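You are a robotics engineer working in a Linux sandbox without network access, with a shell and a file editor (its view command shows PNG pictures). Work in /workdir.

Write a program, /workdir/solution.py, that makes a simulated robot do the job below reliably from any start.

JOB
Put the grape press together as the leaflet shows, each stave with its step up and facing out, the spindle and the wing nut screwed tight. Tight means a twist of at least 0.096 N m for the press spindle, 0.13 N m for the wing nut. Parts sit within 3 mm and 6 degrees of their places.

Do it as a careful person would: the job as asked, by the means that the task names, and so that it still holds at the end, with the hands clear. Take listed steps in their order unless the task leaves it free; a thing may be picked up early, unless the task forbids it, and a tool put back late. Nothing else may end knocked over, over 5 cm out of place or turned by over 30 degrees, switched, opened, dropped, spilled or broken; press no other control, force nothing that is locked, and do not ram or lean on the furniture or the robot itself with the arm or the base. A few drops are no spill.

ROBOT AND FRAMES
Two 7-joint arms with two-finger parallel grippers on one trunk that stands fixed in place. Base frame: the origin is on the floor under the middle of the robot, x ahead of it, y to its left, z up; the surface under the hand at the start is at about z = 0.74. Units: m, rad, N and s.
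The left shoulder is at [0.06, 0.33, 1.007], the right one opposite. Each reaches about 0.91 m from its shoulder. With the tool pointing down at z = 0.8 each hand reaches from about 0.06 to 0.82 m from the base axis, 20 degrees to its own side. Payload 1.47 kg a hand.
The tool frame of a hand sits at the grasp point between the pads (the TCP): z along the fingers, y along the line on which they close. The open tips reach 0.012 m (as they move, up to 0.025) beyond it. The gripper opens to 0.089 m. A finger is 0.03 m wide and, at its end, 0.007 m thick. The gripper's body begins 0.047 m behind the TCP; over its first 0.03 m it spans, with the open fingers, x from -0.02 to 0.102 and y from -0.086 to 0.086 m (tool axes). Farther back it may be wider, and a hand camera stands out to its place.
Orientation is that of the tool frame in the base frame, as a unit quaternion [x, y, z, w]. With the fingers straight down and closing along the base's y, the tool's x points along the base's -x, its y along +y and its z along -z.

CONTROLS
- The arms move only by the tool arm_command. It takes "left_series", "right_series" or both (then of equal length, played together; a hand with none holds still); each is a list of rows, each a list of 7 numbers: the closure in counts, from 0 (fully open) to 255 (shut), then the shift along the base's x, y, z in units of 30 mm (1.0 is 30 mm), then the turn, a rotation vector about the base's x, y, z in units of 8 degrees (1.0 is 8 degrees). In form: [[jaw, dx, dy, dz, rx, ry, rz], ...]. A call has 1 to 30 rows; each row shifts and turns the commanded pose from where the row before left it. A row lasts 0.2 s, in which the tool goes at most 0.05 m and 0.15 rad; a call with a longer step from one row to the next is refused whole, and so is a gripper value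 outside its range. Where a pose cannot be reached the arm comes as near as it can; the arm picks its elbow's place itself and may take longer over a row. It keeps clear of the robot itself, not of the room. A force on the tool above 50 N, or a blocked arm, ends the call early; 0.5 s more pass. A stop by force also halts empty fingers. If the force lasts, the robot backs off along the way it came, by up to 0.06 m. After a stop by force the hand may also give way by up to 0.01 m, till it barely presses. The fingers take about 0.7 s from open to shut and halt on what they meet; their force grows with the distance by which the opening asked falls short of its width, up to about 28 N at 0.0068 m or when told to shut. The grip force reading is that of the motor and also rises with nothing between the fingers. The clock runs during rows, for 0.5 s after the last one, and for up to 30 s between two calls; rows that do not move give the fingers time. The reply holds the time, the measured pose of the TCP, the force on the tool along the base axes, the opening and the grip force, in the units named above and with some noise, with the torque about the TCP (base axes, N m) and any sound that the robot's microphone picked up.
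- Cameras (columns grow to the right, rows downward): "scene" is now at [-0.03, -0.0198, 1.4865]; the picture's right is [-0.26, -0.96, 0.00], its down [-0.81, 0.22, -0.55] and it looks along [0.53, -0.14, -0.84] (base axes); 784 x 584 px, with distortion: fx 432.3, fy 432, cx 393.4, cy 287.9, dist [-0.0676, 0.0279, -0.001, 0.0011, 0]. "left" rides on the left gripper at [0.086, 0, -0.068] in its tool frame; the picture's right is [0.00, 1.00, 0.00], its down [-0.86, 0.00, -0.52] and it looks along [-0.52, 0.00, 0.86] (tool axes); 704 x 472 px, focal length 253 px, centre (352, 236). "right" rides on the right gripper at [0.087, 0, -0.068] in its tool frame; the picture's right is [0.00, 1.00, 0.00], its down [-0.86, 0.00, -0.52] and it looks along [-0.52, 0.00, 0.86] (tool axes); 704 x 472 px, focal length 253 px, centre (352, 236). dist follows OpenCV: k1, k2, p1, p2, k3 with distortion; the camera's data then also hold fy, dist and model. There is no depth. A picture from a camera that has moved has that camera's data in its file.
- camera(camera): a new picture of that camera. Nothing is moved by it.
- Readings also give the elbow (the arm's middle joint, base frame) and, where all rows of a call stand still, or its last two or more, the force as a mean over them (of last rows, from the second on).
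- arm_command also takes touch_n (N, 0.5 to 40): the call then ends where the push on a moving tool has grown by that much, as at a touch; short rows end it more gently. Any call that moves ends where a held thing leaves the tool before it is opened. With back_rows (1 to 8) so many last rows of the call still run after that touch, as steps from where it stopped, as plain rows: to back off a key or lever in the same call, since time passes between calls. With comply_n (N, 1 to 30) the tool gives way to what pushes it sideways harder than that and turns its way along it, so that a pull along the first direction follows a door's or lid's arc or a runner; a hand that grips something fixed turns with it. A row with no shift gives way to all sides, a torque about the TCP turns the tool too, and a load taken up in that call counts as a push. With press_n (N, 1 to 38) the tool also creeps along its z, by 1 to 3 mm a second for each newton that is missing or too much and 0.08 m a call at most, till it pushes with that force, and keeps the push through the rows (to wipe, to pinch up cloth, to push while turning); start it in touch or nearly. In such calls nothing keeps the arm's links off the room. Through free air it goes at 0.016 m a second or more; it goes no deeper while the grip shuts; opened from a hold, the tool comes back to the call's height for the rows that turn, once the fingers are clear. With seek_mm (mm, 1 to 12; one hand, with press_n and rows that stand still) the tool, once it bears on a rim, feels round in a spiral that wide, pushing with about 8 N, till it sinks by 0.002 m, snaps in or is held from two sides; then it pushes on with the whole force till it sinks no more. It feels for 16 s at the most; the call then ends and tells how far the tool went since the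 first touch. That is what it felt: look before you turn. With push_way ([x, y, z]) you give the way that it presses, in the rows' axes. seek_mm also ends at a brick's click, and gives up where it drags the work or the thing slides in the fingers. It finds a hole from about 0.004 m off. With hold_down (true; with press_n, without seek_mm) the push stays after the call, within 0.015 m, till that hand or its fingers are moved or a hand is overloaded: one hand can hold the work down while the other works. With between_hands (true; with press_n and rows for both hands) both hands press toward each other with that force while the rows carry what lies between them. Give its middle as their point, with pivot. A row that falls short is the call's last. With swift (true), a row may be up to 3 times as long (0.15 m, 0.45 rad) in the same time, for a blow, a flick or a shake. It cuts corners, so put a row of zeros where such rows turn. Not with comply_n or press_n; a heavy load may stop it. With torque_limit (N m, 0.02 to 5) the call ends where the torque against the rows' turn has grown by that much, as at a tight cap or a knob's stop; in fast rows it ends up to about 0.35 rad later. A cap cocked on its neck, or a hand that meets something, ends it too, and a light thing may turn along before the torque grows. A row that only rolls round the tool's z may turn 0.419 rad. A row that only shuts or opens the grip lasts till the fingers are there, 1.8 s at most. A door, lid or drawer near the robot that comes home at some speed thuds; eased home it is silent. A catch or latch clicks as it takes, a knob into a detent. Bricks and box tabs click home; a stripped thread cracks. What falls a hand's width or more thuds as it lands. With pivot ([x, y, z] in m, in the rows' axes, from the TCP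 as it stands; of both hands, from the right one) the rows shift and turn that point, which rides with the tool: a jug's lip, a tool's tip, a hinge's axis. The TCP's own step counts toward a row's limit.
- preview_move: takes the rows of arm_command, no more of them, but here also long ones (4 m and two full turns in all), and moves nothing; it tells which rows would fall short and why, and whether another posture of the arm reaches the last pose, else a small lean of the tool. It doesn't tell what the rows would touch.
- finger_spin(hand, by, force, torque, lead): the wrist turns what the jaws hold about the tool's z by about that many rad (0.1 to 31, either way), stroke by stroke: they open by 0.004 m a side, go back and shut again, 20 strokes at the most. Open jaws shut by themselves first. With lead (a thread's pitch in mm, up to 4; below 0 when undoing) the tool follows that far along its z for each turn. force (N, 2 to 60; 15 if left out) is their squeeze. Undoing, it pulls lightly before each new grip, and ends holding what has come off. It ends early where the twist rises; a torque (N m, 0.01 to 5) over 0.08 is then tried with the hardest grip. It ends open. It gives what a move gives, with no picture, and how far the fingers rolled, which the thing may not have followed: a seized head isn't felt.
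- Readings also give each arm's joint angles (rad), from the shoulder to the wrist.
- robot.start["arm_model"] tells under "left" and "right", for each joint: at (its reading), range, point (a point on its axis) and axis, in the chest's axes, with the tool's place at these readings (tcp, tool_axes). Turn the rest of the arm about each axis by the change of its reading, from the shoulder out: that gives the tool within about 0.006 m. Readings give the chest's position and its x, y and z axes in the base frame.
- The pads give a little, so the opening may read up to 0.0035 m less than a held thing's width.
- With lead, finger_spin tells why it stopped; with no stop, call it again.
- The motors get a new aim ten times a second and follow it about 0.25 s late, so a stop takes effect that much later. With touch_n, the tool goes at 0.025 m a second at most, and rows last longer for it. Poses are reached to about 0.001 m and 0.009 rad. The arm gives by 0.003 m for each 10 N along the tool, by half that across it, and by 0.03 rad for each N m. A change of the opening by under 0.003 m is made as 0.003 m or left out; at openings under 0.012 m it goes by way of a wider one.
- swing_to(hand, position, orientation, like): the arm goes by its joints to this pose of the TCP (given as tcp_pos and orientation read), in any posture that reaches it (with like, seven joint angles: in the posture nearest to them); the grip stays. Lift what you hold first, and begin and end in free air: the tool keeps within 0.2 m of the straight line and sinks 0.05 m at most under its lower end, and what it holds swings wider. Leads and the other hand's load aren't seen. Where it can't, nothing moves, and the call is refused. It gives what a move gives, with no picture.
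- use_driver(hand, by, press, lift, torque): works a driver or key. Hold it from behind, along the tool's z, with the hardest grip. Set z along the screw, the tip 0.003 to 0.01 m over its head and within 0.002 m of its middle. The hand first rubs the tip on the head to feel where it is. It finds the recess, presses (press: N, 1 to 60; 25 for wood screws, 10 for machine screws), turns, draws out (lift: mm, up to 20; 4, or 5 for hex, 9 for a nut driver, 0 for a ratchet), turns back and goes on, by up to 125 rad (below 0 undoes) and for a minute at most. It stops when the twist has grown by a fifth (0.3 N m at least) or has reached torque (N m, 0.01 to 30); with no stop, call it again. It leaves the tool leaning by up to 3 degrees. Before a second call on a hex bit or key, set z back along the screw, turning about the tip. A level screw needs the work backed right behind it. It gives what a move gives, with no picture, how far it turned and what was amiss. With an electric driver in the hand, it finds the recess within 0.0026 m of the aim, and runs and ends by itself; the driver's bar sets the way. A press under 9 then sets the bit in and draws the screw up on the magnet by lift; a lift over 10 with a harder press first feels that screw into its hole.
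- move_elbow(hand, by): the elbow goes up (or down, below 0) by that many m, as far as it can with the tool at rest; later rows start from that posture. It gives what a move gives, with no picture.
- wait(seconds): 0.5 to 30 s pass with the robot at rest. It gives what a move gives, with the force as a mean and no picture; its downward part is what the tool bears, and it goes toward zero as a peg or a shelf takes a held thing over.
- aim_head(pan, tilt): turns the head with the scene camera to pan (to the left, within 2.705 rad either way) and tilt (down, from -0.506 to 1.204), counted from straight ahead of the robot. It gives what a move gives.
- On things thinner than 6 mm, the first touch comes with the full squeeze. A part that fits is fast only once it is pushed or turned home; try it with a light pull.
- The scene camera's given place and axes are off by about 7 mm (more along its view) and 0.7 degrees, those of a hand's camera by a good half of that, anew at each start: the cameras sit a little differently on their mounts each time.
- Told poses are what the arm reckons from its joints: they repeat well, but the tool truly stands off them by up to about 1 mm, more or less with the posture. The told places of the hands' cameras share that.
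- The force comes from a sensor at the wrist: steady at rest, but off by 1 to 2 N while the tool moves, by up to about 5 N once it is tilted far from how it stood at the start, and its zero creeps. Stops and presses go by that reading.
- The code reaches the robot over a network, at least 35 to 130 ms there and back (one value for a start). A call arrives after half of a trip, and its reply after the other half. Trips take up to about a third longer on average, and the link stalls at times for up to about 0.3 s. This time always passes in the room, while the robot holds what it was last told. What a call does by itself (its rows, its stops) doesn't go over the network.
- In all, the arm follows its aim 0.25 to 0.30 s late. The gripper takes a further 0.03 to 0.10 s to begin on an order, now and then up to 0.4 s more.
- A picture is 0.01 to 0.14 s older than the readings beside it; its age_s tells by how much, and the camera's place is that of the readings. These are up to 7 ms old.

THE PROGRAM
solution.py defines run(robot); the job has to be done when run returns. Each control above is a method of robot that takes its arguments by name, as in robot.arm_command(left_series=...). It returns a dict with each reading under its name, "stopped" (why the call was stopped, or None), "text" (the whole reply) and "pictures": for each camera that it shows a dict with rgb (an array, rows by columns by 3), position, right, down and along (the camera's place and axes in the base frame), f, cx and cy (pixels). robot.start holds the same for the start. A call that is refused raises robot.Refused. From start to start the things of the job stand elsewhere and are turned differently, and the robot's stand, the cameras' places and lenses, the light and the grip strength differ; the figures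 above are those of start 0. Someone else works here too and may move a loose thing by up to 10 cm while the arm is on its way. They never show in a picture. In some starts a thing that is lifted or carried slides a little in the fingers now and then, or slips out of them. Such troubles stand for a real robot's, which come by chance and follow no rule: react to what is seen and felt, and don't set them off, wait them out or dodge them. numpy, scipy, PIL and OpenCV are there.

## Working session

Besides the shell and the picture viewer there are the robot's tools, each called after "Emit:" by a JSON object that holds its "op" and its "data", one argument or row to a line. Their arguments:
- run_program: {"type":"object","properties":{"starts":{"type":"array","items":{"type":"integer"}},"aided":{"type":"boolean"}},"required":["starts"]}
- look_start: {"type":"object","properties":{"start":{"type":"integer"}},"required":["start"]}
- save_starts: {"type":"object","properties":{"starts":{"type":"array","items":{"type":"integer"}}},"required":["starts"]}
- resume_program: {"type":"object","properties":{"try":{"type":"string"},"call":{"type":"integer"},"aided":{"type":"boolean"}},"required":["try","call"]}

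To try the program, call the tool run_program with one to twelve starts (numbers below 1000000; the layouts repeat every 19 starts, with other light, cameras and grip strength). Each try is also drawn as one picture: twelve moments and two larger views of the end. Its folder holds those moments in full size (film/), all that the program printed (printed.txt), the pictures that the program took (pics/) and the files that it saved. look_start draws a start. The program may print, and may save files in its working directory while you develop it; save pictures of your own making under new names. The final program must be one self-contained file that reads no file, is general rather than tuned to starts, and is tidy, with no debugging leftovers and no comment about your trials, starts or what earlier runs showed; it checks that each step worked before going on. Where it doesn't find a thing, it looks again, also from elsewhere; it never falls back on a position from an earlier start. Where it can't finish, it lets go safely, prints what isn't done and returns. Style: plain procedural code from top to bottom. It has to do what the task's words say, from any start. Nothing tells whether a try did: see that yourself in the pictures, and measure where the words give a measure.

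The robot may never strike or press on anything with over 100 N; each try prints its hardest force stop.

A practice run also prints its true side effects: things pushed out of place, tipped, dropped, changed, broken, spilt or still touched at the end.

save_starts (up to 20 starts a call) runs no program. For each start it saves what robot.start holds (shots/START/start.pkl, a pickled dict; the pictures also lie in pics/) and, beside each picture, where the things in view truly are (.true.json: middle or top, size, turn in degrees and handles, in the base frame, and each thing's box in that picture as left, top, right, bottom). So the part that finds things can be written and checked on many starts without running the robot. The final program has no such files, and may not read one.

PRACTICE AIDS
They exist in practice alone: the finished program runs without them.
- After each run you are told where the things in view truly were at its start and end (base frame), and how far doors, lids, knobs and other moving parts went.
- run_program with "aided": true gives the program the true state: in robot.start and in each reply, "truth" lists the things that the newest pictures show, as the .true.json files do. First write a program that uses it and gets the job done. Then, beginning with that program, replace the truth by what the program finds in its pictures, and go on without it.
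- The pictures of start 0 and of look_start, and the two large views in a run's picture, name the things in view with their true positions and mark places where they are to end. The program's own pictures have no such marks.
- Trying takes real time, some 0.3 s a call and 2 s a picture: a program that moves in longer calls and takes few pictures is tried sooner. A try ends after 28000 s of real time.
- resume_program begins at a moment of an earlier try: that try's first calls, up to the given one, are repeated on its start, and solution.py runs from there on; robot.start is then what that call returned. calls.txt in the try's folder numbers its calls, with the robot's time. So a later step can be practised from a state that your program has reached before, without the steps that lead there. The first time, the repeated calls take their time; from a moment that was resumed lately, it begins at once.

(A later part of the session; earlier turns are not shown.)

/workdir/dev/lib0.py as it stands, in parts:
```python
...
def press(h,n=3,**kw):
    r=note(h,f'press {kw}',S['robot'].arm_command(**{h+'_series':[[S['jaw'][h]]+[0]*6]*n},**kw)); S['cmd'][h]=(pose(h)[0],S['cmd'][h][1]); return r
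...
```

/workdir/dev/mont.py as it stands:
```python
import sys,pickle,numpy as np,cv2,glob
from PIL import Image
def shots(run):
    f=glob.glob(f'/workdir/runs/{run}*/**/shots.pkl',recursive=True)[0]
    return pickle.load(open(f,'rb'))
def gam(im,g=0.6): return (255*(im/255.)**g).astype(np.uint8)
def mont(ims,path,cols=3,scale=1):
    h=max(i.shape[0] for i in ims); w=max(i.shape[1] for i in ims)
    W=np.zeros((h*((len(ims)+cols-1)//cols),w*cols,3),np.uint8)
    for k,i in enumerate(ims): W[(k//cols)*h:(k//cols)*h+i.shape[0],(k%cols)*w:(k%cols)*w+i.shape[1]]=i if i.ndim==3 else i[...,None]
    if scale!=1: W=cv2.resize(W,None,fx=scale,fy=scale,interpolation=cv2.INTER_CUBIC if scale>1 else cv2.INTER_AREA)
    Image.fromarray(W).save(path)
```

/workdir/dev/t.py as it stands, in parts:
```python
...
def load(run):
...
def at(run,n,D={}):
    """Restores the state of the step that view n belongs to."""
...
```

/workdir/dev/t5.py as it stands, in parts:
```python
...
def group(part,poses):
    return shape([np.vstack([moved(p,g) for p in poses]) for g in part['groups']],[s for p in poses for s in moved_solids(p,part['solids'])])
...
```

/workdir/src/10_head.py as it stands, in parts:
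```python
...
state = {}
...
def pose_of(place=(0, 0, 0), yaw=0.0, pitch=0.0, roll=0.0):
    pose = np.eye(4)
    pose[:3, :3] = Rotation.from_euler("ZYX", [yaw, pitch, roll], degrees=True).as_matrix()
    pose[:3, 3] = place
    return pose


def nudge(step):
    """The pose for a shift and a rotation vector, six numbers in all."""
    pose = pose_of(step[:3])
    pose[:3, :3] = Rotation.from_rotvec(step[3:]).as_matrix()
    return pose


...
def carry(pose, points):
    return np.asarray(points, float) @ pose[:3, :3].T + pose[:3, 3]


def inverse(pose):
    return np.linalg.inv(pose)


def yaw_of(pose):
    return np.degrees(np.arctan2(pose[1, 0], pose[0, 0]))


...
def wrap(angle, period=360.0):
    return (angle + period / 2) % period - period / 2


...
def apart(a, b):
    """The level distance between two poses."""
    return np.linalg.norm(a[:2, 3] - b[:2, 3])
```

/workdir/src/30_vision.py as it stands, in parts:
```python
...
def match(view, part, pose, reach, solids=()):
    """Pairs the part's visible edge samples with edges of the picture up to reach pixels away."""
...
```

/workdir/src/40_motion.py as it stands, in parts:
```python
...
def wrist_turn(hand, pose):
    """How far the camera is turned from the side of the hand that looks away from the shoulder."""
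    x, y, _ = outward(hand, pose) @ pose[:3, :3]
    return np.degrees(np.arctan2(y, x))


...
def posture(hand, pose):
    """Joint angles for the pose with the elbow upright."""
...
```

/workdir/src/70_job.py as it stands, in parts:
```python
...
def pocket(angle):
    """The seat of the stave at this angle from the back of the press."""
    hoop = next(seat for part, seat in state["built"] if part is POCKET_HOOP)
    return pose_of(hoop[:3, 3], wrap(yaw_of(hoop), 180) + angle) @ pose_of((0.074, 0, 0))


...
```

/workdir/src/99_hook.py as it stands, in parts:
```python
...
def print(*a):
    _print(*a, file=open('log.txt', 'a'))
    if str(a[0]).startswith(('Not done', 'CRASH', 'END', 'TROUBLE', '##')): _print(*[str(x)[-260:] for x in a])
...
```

```bash
cd /workdir
awk '/STEP 18/{f=1} f' runs/022_start93/log.txt | grep -v "scan/refit" | cut -c1-200 | sed -n '8,75p'
```

```text
 c604 1120 l fetch/grasp [411.6 502.6 813.4|15.0 t32.0] F[0.0, 0.4, 0.6] T[-0.05, 0.05, -0.03] w70.1 
 c605 1123 l fetch/grasp [411.3 502.6 783.5|15.0 t32.0] F[0.1, 0.2, 0.6] T[-0.03, 0.07, -0.01] w70.1 
 c606 1124 l fetch/grasp [411.2 502.5 772.9|15.0 t32.0] F[0.1, 0.2, 0.3] T[-0.02, 0.05, -0.01] w70.1 
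 c607 1126 l grasp/set_jaws [411.2 502.4 773.0|15.0 t32.0] F[0.1, 0.3, 0.4] T[-0.04, 0.05, -0.02] w51.5 
 c608 1128 l grasp/rise [410.9 502.8 793.2|15.0 t31.9] F[0.2, 0.3, 0.0] T[-0.05, 0.06, -0.01] w51.5 
 c609 1130 l bring/travel [411.0 502.8 988.0|15.1 t32.1] F[0.0, 0.4, 0.0] T[-0.05, 0.05, -0.02] w51.5 
 c610 1133 l travel/swing [452.9 18.9 987.8|-45.7 t31.9] F[-0.4, 0.6, 0.0] T[-0.08, 0.0, -0.03] w51.5 
  HELD block [-1.7  0.1 -0.6] tilt 0.5
   FIT v612 bring/see_press press [461.1 10.9 739.1|-0.6 t0.0] q0.73 moved [0.3 -0.0 -0.8|-0.1 t0.0]
 c613 1138 l put_on/set_in [453.8 18.1 966.1|-45.9 t32.2] F[-0.3, 0.5, -0.1] T[-0.07, 0.01, -0.03] w51.5 
 c614 1140 l put_on/set_in [453.8 18.2 966.0|-45.9 t32.2] F[-0.2, 0.6, -0.1] T[-0.09, 0.02, -0.04] w51.5 
 c615 1144 l sink/rise [454.1 17.8 951.3|-45.9 t32.2] F[-0.5, 0.4, 0.0] T[-0.05, -0.01, -0.01] w51.5 
 c616 1151 l sink/rise [453.9 17.8 884.9|-45.9 t32.2] F[-0.2, 0.8, 2.6] T[-0.04, 0.05, -0.03] w51.5 
  SET block left calls 4 off [0.7 0.1 0.3]
 c617 1152 l let_go/set_jaws [453.8 17.7 884.1|-45.4 t32.1] F[-0.4, 0.6, 0.3] T[-0.07, -0.01, -0.03] w61.1 
 c618 1154 l let_go/rise [453.7 18.7 908.8|-45.4 t32.1] F[-0.3, 0.4, 0.3] T[-0.06, -0.01, -0.02] w61.6 
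 c619 1155 l put_on/confirm [453.6 17.9 958.8|-45.4 t32.1] F[-0.4, 0.4, 0.3] T[-0.05, 0.0, -0.03] w61.6 
   FIT v620 confirm/see_press press [461.1 10.9 738.7|-0.7 t0.0] q0.73 moved [-0.0 -0.0 -1.1|-0.2 t0.0]
   FIT v620 confirm/refit block [463.3 8.6 850.9|-60.7 t0.0] q0.69 moved [0.3 0.1 0.2|0.0 t0.0]
TROUBLE c620 the block isn't seen in its seat
STEP 18 the first block  call 620 cpu 70
 c621 1157 l sight/travel [453.7 18.4 976.4|-45.4 t32.1] F[-0.4, 0.4, 0.3] T[-0.06, -0.01, -0.03] w61.1 
 c622 1159 l travel/swing [688.0 154.4 975.1|-15.1 t31.9] F[-0.1, 0.4, 0.4] T[-0.06, 0.05, -0.04] w61.1 
 c623 1161 l sight/travel [687.3 154.5 848.5|-15.2 t31.9] F[-0.3, 0.3, 0.7] T[-0.04, 0.03, -0.02] w61.6 
 c624 1163 l sight/set_jaws [687.3 154.5 848.6|-14.7 t31.8] F[-0.1, 0.2, 0.5] T[-0.03, 0.04, -0.03] w70.4 
   FIT v625 sight/refit block [699.2 151.3 740.1|-0.0 t0.0] q0.80 moved [0.2 -0.1 0.3|-0.0 t0.0]
 c626 1165 l fetch/grasp [687.5 154.6 813.4|-14.7 t31.8] F[-0.3, 0.3, 0.5] T[-0.04, 0.02, -0.02] w70.4 
 c627 1167 l fetch/grasp [687.6 154.3 782.9|-14.7 t31.8] F[-0.2, 0.4, 0.4] T[-0.05, 0.03, -0.03] w70.4 
 c628 1169 l fetch/grasp [687.7 154.4 773.6|-14.7 t31.8] F[-0.2, 0.4, 0.7] T[-0.04, 0.04, -0.03] w70.4 
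 c629 1170 l grasp/set_jaws [687.7 154.7 773.6|-15.2 t31.9] F[0.0, 0.2, 0.6] T[-0.03, 0.05, -0.04] w48.0 
 c630 1172 l grasp/rise [687.9 154.2 794.0|-15.2 t31.9] F[-0.3, 0.4, 0.1] T[-0.04, 0.03, -0.03] w48.0 
 c631 1174 l bring/travel [687.5 154.5 988.7|-15.2 t31.9] F[-0.2, 0.4, -0.1] T[-0.04, 0.02, -0.03] w48.0 
 c632 1176 l travel/swing [453.4 19.3 988.9|-45.8 t31.8] F[-0.5, 0.4, 0.0] T[-0.04, -0.02, -0.02] w48.0 
  HELD block [ 1.1  0.1 -1.4] tilt 0.2
   FIT v634 bring/see_press press [461.0 10.8 739.1|-0.7 t0.0] q0.75 moved [-0.1 -0.0 -0.8|0.0 t0.0]
 c635 1182 l put_on/set_in [452.7 19.6 965.8|-45.8 t31.8] F[-0.3, 0.5, 0.0] T[-0.05, 0.01, -0.04] w48.0 
 c636 1183 l put_on/set_in [452.7 19.5 965.8|-45.8 t31.8] F[-0.4, 0.5, 0.0] T[-0.05, 0.01, -0.03] w48.0 
 c637 1188 l sink/rise [452.7 18.9 950.7|-45.8 t31.8] F[-0.5, 0.5, 0.2] T[-0.04, -0.01, -0.02] w48.0 
 c638 1192 l sink/rise [453.0 18.7 913.5|-45.8 t31.8] F[-0.5, 0.7, 0.9] T[-0.09, -0.01, -0.04] w48.0 ['stopped in row 19 (left hand): TOUCH']
  SET block left calls 4 off [16.8  0.1 25.6]
 c639 1193 l let_go/set_jaws [453.0 18.7 913.5|-45.8 t31.8] F[-0.6, 0.5, 0.5] T[-0.06, -0.02, -0.03] w58.4 
 c640 1195 l let_go/rise [452.5 19.1 938.6|-45.8 t31.8] F[-0.5, 0.5, 0.0] T[-0.08, -0.04, -0.03] w58.4 
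 c641 1196 l put_on/confirm [453.0 19.1 988.2|-45.8 t31.8] F[-0.6, 0.6, 0.3] T[-0.07, -0.04, -0.03] w58.4 
   FIT v642 confirm/see_press press [461.1 10.8 739.0|-0.7 t0.0] q0.73 moved [0.1 -0.0 -0.8|-0.0 t0.0]
   FIT v642 confirm/refit block [463.0 8.4 851.0|-30.7 t0.0] q0.55 moved [0.1 -0.4 0.0|-0.0 t0.0]
TROUBLE c642 the block isn't seen in its seat
STEP 18 the first block  call 642 cpu 72
 c643 1199 l travel/swing [320.8 371.2 1049.4|0.2 t25.1] F[0.0, 0.1, 0.6] T[-0.02, 0.05, -0.02] w58.4 
 c646 1203 l travel/swing [500.9 310.6 1049.1|0.2 t25.0] F[-0.2, 0.5, 0.5] T[-0.06, 0.01, -0.04] w58.4 
 c649 1207 l travel/swing [221.2 231.3 1049.1|0.2 t25.0] F[-0.3, 0.4, 0.4] T[-0.06, -0.01, -0.03] w58.4 
 c652 1212 l travel/swing [420.9 471.1 1048.8|0.2 t25.1] F[-0.1, 0.3, 0.5] T[-0.04, 0.02, -0.02] w58.4 
 c655 1215 l travel/swing [299.7 359.8 1100.3|-0.1 t0.4] F[0.0, 0.3, 0.3] T[-0.06, 0.0, -0.02] w58.4 
 c656 1216 r travel/swing [321.6 -349.3 1049.2|-0.2 t24.8] F[-0.1, 0.1, 0.9] T[-0.03, 0.02, -0.01] w48.0 
 c659 1220 r travel/swing [260.4 30.8 1049.0|0.1 t24.8] F[-0.3, 0.1, 0.8] T[-0.03, 0.01, 0.0] w48.0 
 c662 1224 r travel/swing [440.9 -229.3 1049.2|-0.1 t25.1] F[-0.5, 0.1, 0.9] T[-0.03, -0.01, -0.01] w48.0 
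 c665 1228 r travel/swing [287.8 -201.6 1064.6|1.3 t24.8] F[0.0, 0.2, 0.7] T[-0.05, 0.03, -0.02] w48.0 ['the right forearm leant on something, up to 93 N', 'hardest press of base, trunk or arm so far:
TROUBLE c665 the right arm was stopped on its way
STEP 18 the first block  call 665 cpu 75
 c666 1230 r travel/swing [320.9 -349.7 1048.9|-0.1 t24.8] F[-0.5, 0.5, 0.7] T[-0.09, -0.03, -0.04] w48.0 ['hardest press of base, trunk or arm so far: 60 N']
 c669 1235 r travel/swing [260.8 31.5 1048.7|-0.1 t25.1] F[-0.3, 0.2, 0.8] T[-0.04, -0.01, -0.01] w48.0 ['hardest press of base, trunk or arm so far: 60 N']
 c672 1238 r travel/swing [441.1 -229.2 1049.1|-0.1 t24.8] F[-0.5, 0.4, 0.8] T[-0.07, -0.02, -0.03] w48.0 ['hardest press of base, trunk or arm so far: 60 N']
 c675 1243 r travel/swing [287.5 -202.0 1064.0|1.6 t25.1] F[-0.7, 0.4, 0.9] T[-0.08, -0.04, -0.03] w48.0 ['the right forearm leant on something, up to 70 N', 'hardest press of base, trunk or arm so fa
TROUBLE c675 the right arm was stopped on its way
STEP 18 the first block  call 675 cpu 76
 c676 1244 r travel/swing [320.7 -349.5 1049.2|0.1 t24.8] F[-0.6, 0.6, 0.8] T[-0.1, -0.03, -0.04] w48.0 ['hardest press of base, trunk or arm so far: 63 N']
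 c679 1249 r travel/swing [261.0 31.2 1048.8|0.0 t24.8] F[-0.3, 0.2, 1.0] T[-0.04, 0.01, -0.02] w48.0 ['hardest press of base, trunk or arm so far: 63 N']
 c682 1253 r travel/swing [440.9 -229.9 1049.3|-0.2 t25.1] F[-0.2, 0.5, 0.7] T[-0.08, 0.0, -0.03] w48.0 ['hardest press of base, trunk or arm so far: 63 N']
 c685 1257 r travel/swing [285.7 -201.1 1063.0|1.8 t25.1] F[-0.5, 0.5, 1.2] T[-0.09, -0.01, -0.03] w48.0 ['the right forearm leant on something, up to 61 N', 'hardest press of base, trunk or arm so fa
```

View /workdir/runs/022_start93/film.png

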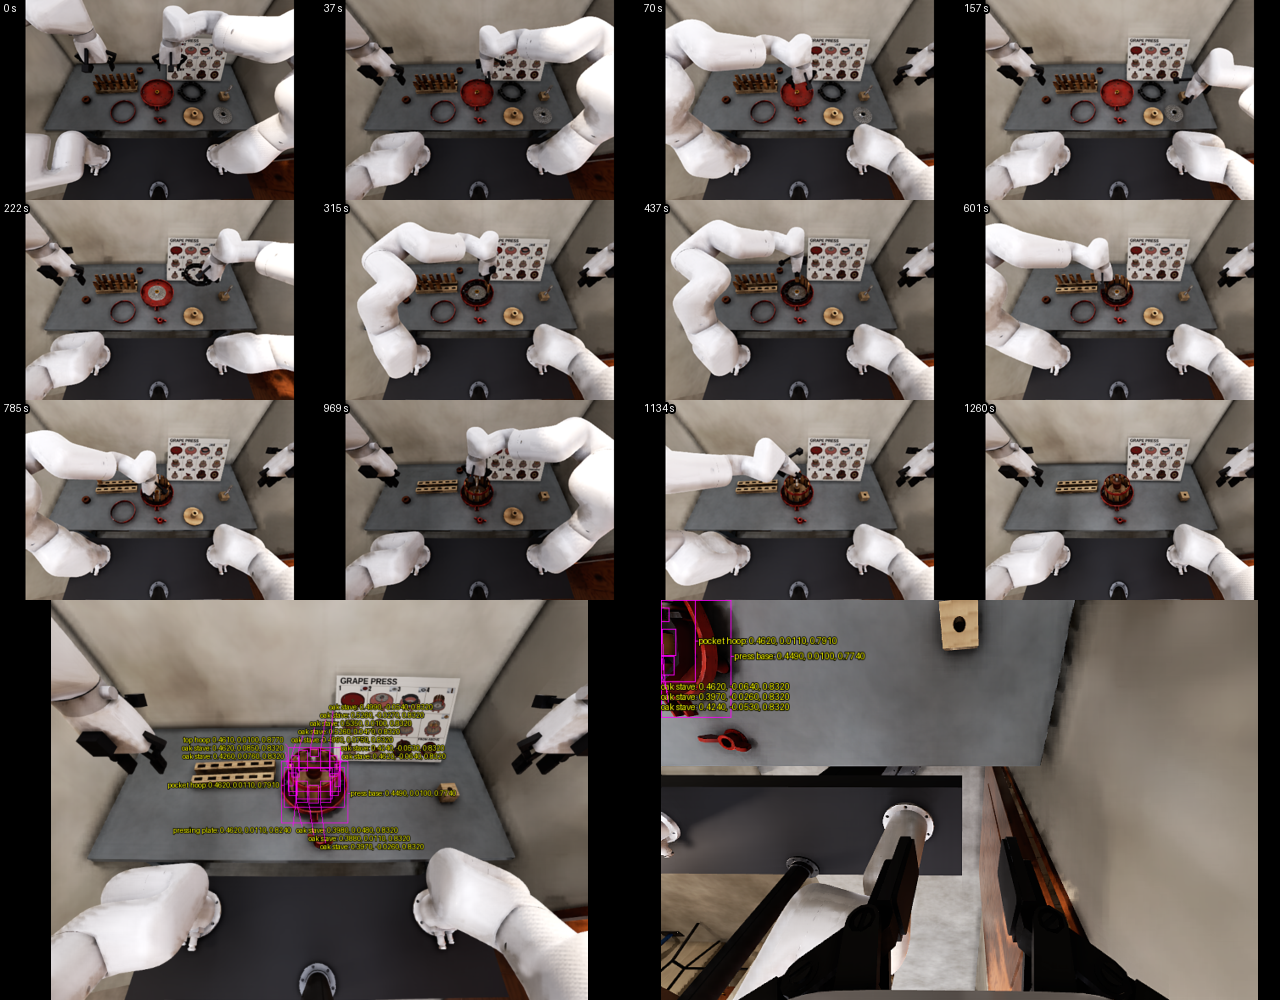

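```bash
cd /workdir && cat > dev/t17.py <<'E'
exec(open('/workdir/dev/t.py').read())
def elbow(hand,pose,j=None):
    m=state[hand]['model']; j=posture(hand,pose); link=state['chest']
    for k,(at_,point,axis,joint) in enumerate(zip(m['at'],np.array(m['point']),np.array(m['axis']),j)):
        if k==3: return carry(link,point)
        link=link@nudge(np.r_[point,axis*(joint-at_)])@pose_of(-point)
for r in sorted(glob.glob('/workdir/runs/'+sys.argv[1]+'_*')):
    D=pickle.load(open(r+'/dev.pkl','rb')); k=min(D['snaps']); state.update(pickle.loads(D['snaps'][k]))
    out={}
    for v in D['views']:
        f=[x for x in v['fits'] if 'confirm' in x[3]]
        if len(f)==2:
            d=(inverse(f[0][1])@f[1][1]); n=f[1][0]
            if n=='stave': continue
            out.setdefault(n,[]).append('%.1f %.1f q%.2f'%(d[0,3]*1000,d[1,3]*1000,f[1][2]))
    w={}
    L={int(l.split()[0][1:]):l.split()[3] for l in open(r+'/log.txt') if l.startswith(' c')}
    for n,(h,p,F,T) in D['poses'].items():
        if 'swing' in L.get(n,''):
            e=elbow(h,p); s=1 if h=='left' else -1
            o=(e[1]-state[h]['shoulder'][1])*s
            if o>max(0,(p[1,3]-state[h]['shoulder'][1])*s) and o>w.get(h,(0,))[0]: w[h]=(round(o*1000),n,p[:3,3].round(2).tolist())
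    print(r[-7:],out,'\n     ',w)
E
python3 dev/t17.py 022 | sed "s/'//g" | cut -c1-230; awk '/STEP 16/{f=1} f' runs/022_start90/log.txt | sed -n '6,15p' | cut -c1-220
```

```text
start19 {drain disc: [0.4 0.4 q0.95], pocket hoop: [0.9 -0.2 q0.90], top hoop: [-0.4 -1.0 q0.77], pressing plate: [0.4 0.3 q0.79], block: [-0.1 -0.7 q0.69, 0.4 -1.0 q0.79]} 
      {right: (49, 2, [0.42, -0.1, 1.06]), left: (90, 58, [0.37, 0.17, 1.05])}
start21 {drain disc: [1.7 -0.3 q0.91], pocket hoop: [-0.0 0.3 q0.88], top hoop: [-0.6 1.6 q0.75], pressing plate: [0.8 0.1 q0.78], block: [0.8 -1.1 q0.90, 0.2 -0.4 q0.72]} 
      {right: (50, 2, [0.42, -0.1, 1.06]), left: (28, 58, [0.47, 0.22, 1.05])}
start76 {drain disc: [0.3 -0.8 q0.90], pocket hoop: [-0.4 -0.8 q0.83], top hoop: [-0.8 -0.3 q0.71], pressing plate: [0.7 0.1 q0.75], block: [0.8 -0.8 q0.83, 0.1 -0.0 q0.79]} 
      {right: (49, 2, [0.42, -0.1, 1.06]), left: (92, 58, [0.37, 0.17, 1.05])}
start85 {drain disc: [1.6 0.4 q0.92], pocket hoop: [-0.1 0.1 q0.95], top hoop: [-1.4 0.7 q0.86], pressing plate: [-0.0 -0.2 q0.82], block: [-0.2 -0.3 q0.88, 0.4 -0.8 q0.83]} 
      {right: (50, 2, [0.42, -0.1, 1.06]), left: (13, 44, [0.4, 0.01, 0.94])}
start88 {drain disc: [0.1 -0.2 q0.92], pocket hoop: [-0.3 -0.7 q0.82], top hoop: [-0.7 -0.2 q0.58], pressing plate: [0.5 -0.2 q0.77], block: [0.9 -1.2 q0.62, -0.9 0.6 q0.72]} 
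      {right: (49, 2, [0.42, -0.1, 1.06]), left: (4, 58, [0.42, 0.32, 1.05])}
start89 {drain disc: [0.2 0.4 q0.94], pocket hoop: [-0.3 -0.8 q0.97], top hoop: [-1.1 -0.7 q0.80], pressing plate: [-0.3 -0.2 q0.78], block: [0.6 -0.3 q0.79, 0.2 -1.9 q0.79]} 
      {right: (49, 2, [0.42, -0.1, 1.06]), left: (52, 58, [0.37, 0.27, 1.05])}
start90 {drain disc: [0.9 -0.1 q0.93], pocket hoop: [0.5 -0.8 q0.94], top hoop: [-0.7 0.0 q0.71]} 
      {right: (49, 2, [0.42, -0.1, 1.06]), left: (80, 58, [0.33, 0.27, 1.05])}
start91 {drain disc: [-0.0 0.1 q0.94], pocket hoop: [-0.0 -0.0 q0.96], top hoop: [-0.6 0.9 q0.80], pressing plate: [-0.9 -0.4 q0.80], block: [1.0 0.7 q0.79, 0.4 0.1 q0.75]} 
      {right: (49, 2, [0.42, -0.1, 1.06]), left: (93, 58, [0.35, 0.23, 1.05])}
start92 {drain disc: [0.3 -0.6 q0.93], pocket hoop: [0.4 0.4 q0.93], top hoop: [-0.3 0.2 q0.89], pressing plate: [1.6 -1.2 q0.87], block: [0.8 -0.0 q0.76, 1.6 -0.5 q0.80]} 
      {right: (49, 2, [0.42, -0.1, 1.06]), left: (3, 58, [0.47, 0.32, 1.05])}
start93 {drain disc: [1.5 0.4 q0.87], pocket hoop: [0.2 -0.3 q0.83], top hoop: [-0.3 -1.2 q0.74], pressing plate: [1.0 -0.1 q0.77], block: [2.3 -2.2 q0.69, 1.9 -2.3 q0.55]} 
      {right: (50, 2, [0.42, -0.1, 1.06]), left: (35, 44, [0.4, 0.06, 0.94])}
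start94 {drain disc: [0.7 0.6 q0.92], pocket hoop: [-0.2 0.5 q0.96], top hoop: [-1.2 0.9 q0.74], pressing plate: [-0.2 0.5 q0.81], block: [-0.4 -1.1 q0.66, 1.5 -1.2 q0.70]} 
      {right: (49, 2, [0.42, -0.1, 1.06]), left: (5, 58, [0.42, 0.32, 1.05])}
start97 {drain disc: [1.5 0.0 q0.89], pocket hoop: [-0.0 -0.2 q0.79], top hoop: [0.9 -0.5 q0.83], pressing plate: [0.5 -0.5 q0.85], block: [1.0 -1.4 q0.90, 1.2 -0.9 q0.74]} 
      {right: (49, 2, [0.42, -0.1, 1.06]), left: (28, 63, [0.47, 0.22, 1.05])}
 c448 860 r fetch/grasp [424.2 -489.3 933.0|84.7 t0.1] F[-0.4, -0.7, 0.3] T[0.12, -0.06, 0.02] w36.0 
 c449 862 r fetch/grasp [424.5 -489.4 902.4|84.7 t0.1] F[-0.7, -0.3, 0.4] T[0.05, -0.11, 0.0] w36.0 
 c450 864 r fetch/grasp [425.0 -489.7 893.1|84.7 t0.1] F[-0.8, -0.4, 0.3] T[0.08, -0.12, 0.01] w36.0 
 c451 866 r grasp/set_jaws [425.0 -489.7 893.2|84.7 t0.1] F[-0.7, -0.6, 0.4] T[0.09, -0.12, 0.01] w15.6 
 c452 868 r grasp/rise [424.7 -489.4 952.2|84.7 t0.1] F[-0.6, -0.7, -2.0] T[0.11, -0.09, -0.01] w15.6 
 c453 870 r bring/travel [425.0 -488.8 1065.2|84.7 t0.1] F[-0.6, -0.5, -1.9] T[0.1, -0.1, 0.0] w15.6 
 c454 872 r travel/swing [494.2 -203.8 1067.1|142.3 t0.7] F[-0.9, 5.7, -1.0] T[-0.57, -0.12, -0.01] w0.0 ['heard: thud', 'stopped (right hand): the held thing left the tool; the commanded pose is now the measured one']
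TROUBLE c454 the spindle slipped out of the fingers [494.2 -203.8 1067.1|142.3 t0.7]
 c455 873 r let_go/set_jaws [495.7 -210.6 1067.9|141.4 t0.7] F[-0.6, -0.5, 0.1] T[0.08, -0.07, 0.0] w9.9 
 c456 875 r let_go/rise [496.0 -210.4 1093.0|141.4 t0.7] F[-0.7, -0.7, 0.0] T[0.12, -0.11, 0.0] w9.9 
```

```bash
cd /workdir && ls runs/022_start90/film; python3 -c "
import cv2,glob
f=sorted(glob.glob('runs/022_start90/film/*.png'));print(f[-3:])
im=cv2.imread('runs/022_start90/film.png');cv2.imwrite('/tmp/a.png',im[600:])"
```

```text
00_0s.png
01_27s.png
02_64s.png
03_107s.png
04_171s.png
05_214s.png
06_300s.png
07_375s.png
08_529s.png
09_652s.png
10_850s.png
11_938s.png
['runs/022_start90/film/09_652s.png', 'runs/022_start90/film/10_850s.png', 'runs/022_start90/film/11_938s.png']
```

View /tmp/a.png

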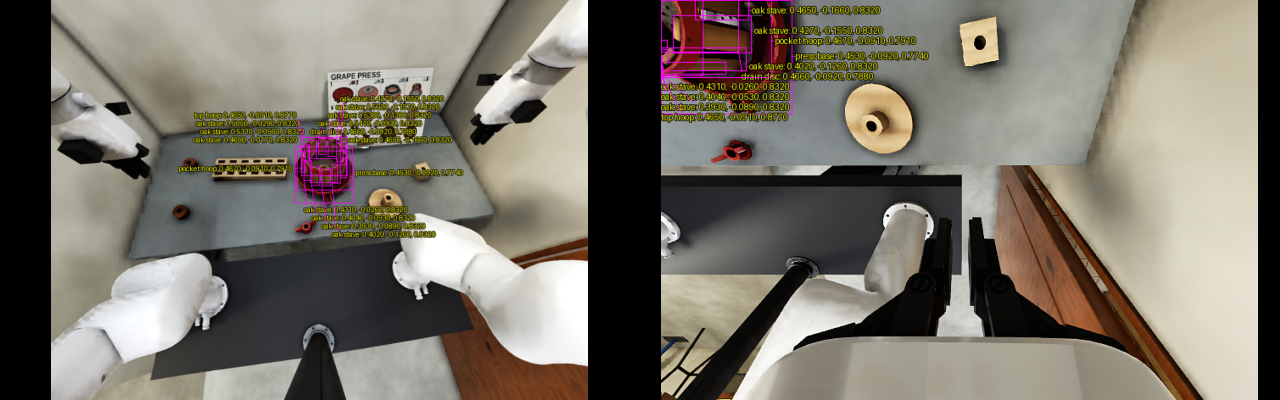

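```bash
cd /workdir && for r in runs/021_start{77,79,81,82,83,84,86} runs/022_*; do python3 - $r <<'E'
import sys,re
L=open(sys.argv[1]+'/log.txt').read().split('\n'); o=[]; pk=[]
for l in L:
    m=re.match(r'  SET (.*) (left|right) calls (\d+) off \[(.*?)\]',l)
    if m:
        z=float(m.group(4).split()[2]); n=m.group(1)
        if n=='stave': pk.append((int(m.group(3))-1)//3)
        elif int(m.group(3))>4: o.append('%s:%dpecks'%(n.split()[-1],(int(m.group(3))-1)//3))
        if 2<z<20: o.append('%s %.0f'%(n.split()[-1],z))
    m=re.match(r'  HELD (.*) \[(.*?)\]',l)
    if m and abs(float(m.group(2).split()[2]))>2.5: o.append('H-%s %s'%(m.group(1).split()[-1],m.group(2).split()[2]))
    if 'slipped' in l and '022' in sys.argv[1]: o.append('OUT '+l.split('the ')[1].split(' sl')[0])
print(sys.argv[1][-7:],pk if '022' in sys.argv[1] else '',o)
E
done
```

```text
start77  ['H-hoop 3.8', 'plate:1pecks']
start79  ['H-hoop 4.', 'block:4pecks']
start81  ['H-hoop 6.2', 'stave 2', 'stave 8', 'stave 2']
start82  ['stave 11', 'H-hoop 3.4']
start83  ['disc:2pecks', 'block:2pecks']
start84  ['stave 6', 'stave 4', 'H-hoop 3.2']
start86  ['disc:1pecks', 'H-hoop 2.9']
start19 [1, 1, 1, 1, 1, 2, 8, 1, 2, 1, 3, 4] ['H-hoop 5.5', 'stave 3', 'block:10pecks', 'block:8pecks']
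start21 [2, 1, 2, 1, 1, 1, 1, 1, 1, 1, 1, 1, 1, 1, 1, 1, 1] ['disc:7pecks', 'stave 3', 'stave 4', 'stave 5', 'stave 10', 'OUT top hoop', 'OUT wing nut']
start76 [1, 1, 1, 3, 1, 1, 2, 1, 1, 2, 1, 1] ['H-disc 2.6', 'stave 7', 'stave 10', 'stave 3', 'H-hoop 2.6', 'nut:3pecks']
start85 [20, 5, 6, 2, 4, 6, 11, 10, 1, 1, 1, 3] ['disc:4pecks', 'H-hoop 3.8', 'block:4pecks', 'block:6pecks', 'nut:10pecks']
start88 [1, 14, 3, 4, 6, 18, 4, 2, 2, 1, 2, 5] ['stave 3', 'stave 4', 'stave 5', 'block:16pecks']
start89 [1, 1, 13, 3, 6, 8, 4, 1, 2, 1, 8, 14] ['stave 2', 'H-hoop 2.9', 'block:4pecks', 'block:2pecks']
start90 [1, 1, 5, 1, 1, 2, 1, 1, 7, 2, 5, 3] ['stave 3', 'stave 5', 'stave 2', 'H-hoop 3.3', 'OUT spindle']
start91 [1, 1, 5, 12, 10, 16, 14, 1, 1, 1, 11, 8] ['stave 4', 'stave 2', 'stave 2', 'H-hoop 2.6', 'block:18pecks', 'block:6pecks']
start92 [1, 1, 1, 1, 1, 1, 1, 1, 1, 1, 1, 1, 1, 1, 1] ['disc:2pecks', 'H-hoop 3.8']
start93 [1, 2, 1, 7, 2, 4, 8, 1, 1, 1, 3, 6] ['disc:3pecks', 'H-hoop 4.3']
start94 [4, 3, 31, 1, 1, 1, 1, 1, 1, 6, 3, 3, 1, 1] ['H-disc 7.5', 'disc:4pecks', 'stave 3', 'stave 2', 'stave 3', 'stave 8', 'OUT top hoop', 'H-plate 3.7', 'block:4pecks', 'block:8pecks']
start97 [1, 1, 1, 1, 1, 1, 1, 1, 2, 1, 1, 1, 2, 1, 1, 2] ['disc:2pecks', 'H-hoop 4.1', 'stave 14', 'stave 16', 'H-hoop 3.9', 'block:10pecks', 'block 3']
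```

```bash
cd /workdir && cat > dev/t18.py <<'E'
exec(open('/workdir/dev/t.py').read())
import re
for s in sys.argv[1:]:
    run='022_start'+s; D=pickle.load(open(f'/workdir/runs/{run}/dev.pkl','rb')); P=D['poses']
    L=open(f'/workdir/runs/{run}/log.txt').read().split('\n'); print('==',s)
    views={v['n']:v for v in D['views']}
    for i,l in enumerate(L):
        m=re.match(r'  SET (stave) (left|right) calls (\d+) off \[(.*?)\]',l)
        if not m: continue
        n=int([x for x in L[:i] if x.startswith(' c')][-1].split()[0][1:]); n0=n-int(m.group(3))
        if n0 not in views: continue
        at(run,n0); press=[f for f in views[n0]['fits'] if f[0]=='press'][-1][1]; state['press']=press
        T=P[n-1][1]; ang=min(range(0,360,30),key=lambda a:apart(press@pocket(a),T)); K=press@pocket(ang)
        g=int([x for x in L[:i] if 'grasp/set_jaws' in x][-1].split()[0][1:]); G=P[g][1]
        vs=views[max(k for k in views if k<g)]; src=[f for f in vs['fits'] if f[0]=='stave']
        if not src: continue
        S=src[-1][1]; held=inverse(G)@pose_of(S[:3,3],yaw_of(S)); 
        foot=carry(T,(held[0,3],0,held[2,3])); e=(foot-K[:3,3])*1000
        print(m.group(2)[0],'%4d'%wrap(ang),'grasp yaw %4.0f'%yaw_of(G),'set yaw %4.0f'%yaw_of(T),'wrist %4.0f %4.0f'%(wrist_turn(m.group(2),G),wrist_turn(m.group(2),T)),'held x %.1f y %.1f'%(held[0,3]*1e3,held[1,3]*1e3),'tool',(T[:3,:3].T@e)[:2].round(1),'base',e[:2].round(1),'pecks',(int(m.group(3))-1)//3,'press',(press[:3,3]*1000).round(1))
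E
python3 dev/t18.py 85 88 91 89
```

```text
== 85
l  -90 grasp yaw -100 set yaw   -0 wrist  -80   48 held x 0.1 y -0.3 tool [ 3.1 -1.5] base [3.1 1.6] pecks 20 press [460.7 -42.  740.5]
l  -60 grasp yaw -101 set yaw   30 wrist  -85   74 held x -0.2 y 0.5 tool [ 1.9 -1.3] base [1. 2.] pecks 5 press [461.  -42.3 740.5]
l  -30 grasp yaw -100 set yaw   60 wrist  -90  101 held x -0.2 y 0.7 tool [ 2.9 -0.4] base [1.  2.6] pecks 6 press [461.  -42.9 740.5]
l    0 grasp yaw -101 set yaw   90 wrist  -96  128 held x 0.0 y 0.6 tool [2.1 0.5] base [0.5 2. ] pecks 2 press [461.2 -43.  740.7]
l   30 grasp yaw -101 set yaw  120 wrist -101  156 held x 0.5 y 1.0 tool [1.7 0.6] base [-0.4  1.7] pecks 4 press [461.4 -42.8 740.6]
l   60 grasp yaw   80 set yaw  -30 wrist   99    5 held x 0.3 y 0.1 tool [-1.7 -1.2] base [-0.9  1.9] pecks 6 press [461.2 -42.4 741. ]
l   90 grasp yaw -101 set yaw  179 wrist  -86 -144 held x -0.3 y 0.8 tool [2.3 1. ] base [-2.2  1. ] pecks 11 press [462.  -43.  740.5]
l -120 grasp yaw -100 set yaw  -30 wrist  -90   20 held x 0.0 y 0.6 tool [ 0.9 -1.1] base [1.3 0.5] pecks 10 press [460.9 -42.7 740.4]
l -150 grasp yaw -100 set yaw  -61 wrist -106  -10 held x 0.2 y 0.1 tool [-0.  -0.8] base [0.7 0.3] pecks 1 press [460.9 -42.5 740.6]
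l -180 grasp yaw -100 set yaw  -91 wrist  -95  -42 held x 0.3 y 0.0 tool [-0.4  0.2] base [-0.1  0.4] pecks 1 press [461.3 -42.3 740.7]
l  150 grasp yaw -100 set yaw -121 wrist -100  -76 held x 0.4 y 0.8 tool [ 0.4 -0.3] base [ 0.1 -0.5] pecks 1 press [461.  -42.4 740.9]
l  120 grasp yaw -101 set yaw -151 wrist -105 -111 held x -0.8 y 0.5 tool [0.6 0.2] base [-0.6 -0.1] pecks 3 press [461.5 -42.2 740.8]
== 88
l  -90 grasp yaw  -96 set yaw   -2 wrist  -77   40 held x 0.0 y 0.1 tool [ 1.4 -0.4] base [1.3 0.4] pecks 1 press [557.4 -37.4 740.1]
l  -60 grasp yaw  -96 set yaw   29 wrist  -82   68 held x -1.4 y -0.2 tool [ 0.1 -1.7] base [-0.8  1.5] pecks 14 press [557.6 -37.6 740. ]
l  -30 grasp yaw  -96 set yaw   58 wrist  -87   94 held x 0.5 y 0.4 tool [ 2.5 -0.9] base [0.4 2.5] pecks 3 press [557.8 -37.4 740.2]
l    0 grasp yaw  -96 set yaw   88 wrist  -92  121 held x -0.2 y 1.0 tool [ 1.3 -0.3] base [-0.3  1.3] pecks 4 press [557.8 -37.1 740.5]
l   30 grasp yaw  -96 set yaw  118 wrist  -97  149 held x -0.7 y 0.1 tool [ 1.5 -0.2] base [-0.9  1.2] pecks 6 press [558.1 -37.2 740.4]
l   60 grasp yaw   84 set yaw  -32 wrist  102   -2 held x 0.8 y -0.1 tool [-3.  -0.2] base [-2.5  1.7] pecks 18 press [558.1 -37.1 740. ]
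l   90 grasp yaw  -96 set yaw  179 wrist -102 -151 held x 0.2 y 0.4 tool [1.9 0.3] base [-1.8  0.4] pecks 4 press [557.7 -37.  740.1]
l -120 grasp yaw  -96 set yaw  -32 wrist  -83   11 held x 0.1 y -0.1 tool [ 0.4 -0.3] base [0.4 0. ] pecks 2 press [557.8 -37.6 740.2]
l -150 grasp yaw  -96 set yaw  -62 wrist  -87  -19 held x 0.3 y 0.3 tool [-0.2 -0.1] base [-0.1  0.3] pecks 2 press [557.6 -37.5 740.2]
l -180 grasp yaw  -96 set yaw  -92 wrist  -92  -51 held x -1.1 y -0.1 tool [-0.5 -0.6] base [0.6 0.5] pecks 1 press [557.4 -37.1 739.8]
l  150 grasp yaw  -96 set yaw -121 wrist  -96  -84 held x -0.0 y 0.1 tool [ 0.7 -0.2] base [-0.2 -0.7] pecks 2 press [557.6 -37.  740. ]
l  120 grasp yaw  -96 set yaw -152 wrist -101 -118 held x -0.0 y 0.3 tool [1.7 0.3] base [-1.6 -0.5] pecks 5 press [557.9 -36.8 740.2]
== 91
r  -90 grasp yaw  -84 set yaw   -1 wrist -120  -17 held x 0.1 y 0.4 tool [ 0.4 -0.2] base [0.4 0.2] pecks 1 press [ 489.7 -131.4  740.2]
r  -60 grasp yaw  -84 set yaw   29 wrist -123   13 held x 9.5 y -0.0 tool [-2.   0.4] base [ 0.3 -0.3] pecks 1 press [ 489.5 -131.7  740.3]
l  -30 grasp yaw  -85 set yaw   59 wrist  -72  104 held x 8.4 y -0.3 tool [-1.3 -0.7] base [-0.4  1. ] pecks 5 press [ 489.9 -133.2  740.4]
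l    0 grasp yaw  -84 set yaw   89 wrist  -67  132 held x -0.3 y 0.5 tool [2.9 0.5] base [0.6 2.9] pecks 12 press [ 489.8 -134.   740.6]
l   30 grasp yaw   96 set yaw  -61 wrist  103  -20 held x -0.0 y 0.3 tool [-1.8  0.2] base [-1.1  1.5] pecks 10 press [ 489.8 -133.1  740. ]
l   60 grasp yaw   96 set yaw  -31 wrist   98    9 held x 0.3 y -0.7 tool [-3.2 -1.1] base [-2.2  2.6] pecks 16 press [ 490.3 -133.   740.4]
l   90 grasp yaw  -84 set yaw  179 wrist  -73 -139 held x -0.3 y 0.3 tool [2.2 1.6] base [-2.1  1.7] pecks 14 press [ 490.3 -133.1  740.6]
l -120 grasp yaw  -84 set yaw  -31 wrist  -69   22 held x -0.4 y -0.0 tool [-0.  -0.2] base [0.1 0.2] pecks 1 press [ 489.3 -133.1  740.2]
l -150 grasp yaw  -85 set yaw  -61 wrist  -79   -7 held x 0.7 y 0.7 tool [-0.2 -0. ] base [-0.1  0.2] pecks 1 press [ 489.4 -133.   740.4]
l -180 grasp yaw  -84 set yaw  -91 wrist  -65  -39 held x -0.4 y 0.0 tool [ 0.5 -0.5] base [ 0.5 -0.5] pecks 1 press [ 489.3 -132.4  740.3]
l  150 grasp yaw  -84 set yaw -121 wrist  -83  -72 held x -0.2 y -0.1 tool [0.2 1.3] base [-1.2  0.5] pecks 11 press [ 490.2 -133.1  741.4]
l  120 grasp yaw  -84 set yaw -151 wrist  -61 -106 held x 0.1 y 0.1 tool [0.5 1.1] base [-1.   0.7] pecks 8 press [ 490.4 -132.4  740.5]
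== 89
r  -90 grasp yaw  -90 set yaw   -0 wrist -134  -20 held x 0.7 y 0.7 tool [0.6 0.2] base [ 0.6 -0.2] pecks 1 press [511.  -89.7 740.4]
r  -60 grasp yaw  -91 set yaw   30 wrist -138   10 held x 0.4 y 0.4 tool [0.8 0. ] base [0.6 0.3] pecks 1 press [510.7 -89.9 740.4]
l  -30 grasp yaw  -91 set yaw   60 wrist  -73  102 held x -0.3 y -0.4 tool [-0.1 -1.6] base [-1.5  0.7] pecks 13 press [512.2 -90.4 740.7]
l    0 grasp yaw  -91 set yaw   89 wrist  -79  128 held x 0.2 y -0.2 tool [ 1.6 -0.4] base [-0.4  1.6] pecks 3 press [512.4 -90.1 740.6]
l   30 grasp yaw  -91 set yaw  120 wrist  -85  156 held x -0.3 y 0.1 tool [1.5 0.1] base [-0.6  1.3] pecks 6 press [512.6 -90.2 740.3]
l   60 grasp yaw   89 set yaw  -31 wrist   89    5 held x 0.2 y 0.3 tool [-2.1 -0.1] base [-1.8  1.1] pecks 8 press [512.4 -89.4 740.3]
l   90 grasp yaw  -91 set yaw  180 wrist  -70 -143 held x -0.1 y -0.0 tool [2.2 0.6] base [-2.1  0.5] pecks 4 press [512.8 -90.5 740.5]
r -120 grasp yaw   89 set yaw  150 wrist   49  127 held x 0.2 y -0.8 tool [-1.2  0.3] base [ 1.  -0.3] pecks 1 press [511.5 -90.2 740.9]
l -150 grasp yaw  -91 set yaw  -61 wrist  -74  -11 held x 0.5 y -0.1 tool [-1.2  0.5] base [-1.   0.8] pecks 2 press [512.6 -90.1 740.7]
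l -180 grasp yaw  -91 set yaw  -90 wrist  -80  -42 held x 0.4 y -0.2 tool [-0.7  0.6] base [-0.6  0.7] pecks 1 press [512.5 -90.1 740.6]
l  150 grasp yaw  -91 set yaw -121 wrist  -86  -76 held x 0.4 y -0.4 tool [0.2 1.9] base [-1.8  0.8] pecks 8 press [512.7 -89.9 740.4]
l  120 grasp yaw  -91 set yaw -151 wrist  -92 -110 held x -0.1 y 0.0 tool [-0.2  1.9] base [-0.7  1.8] pecks 14 press [513.  -89.7 740.2]
```

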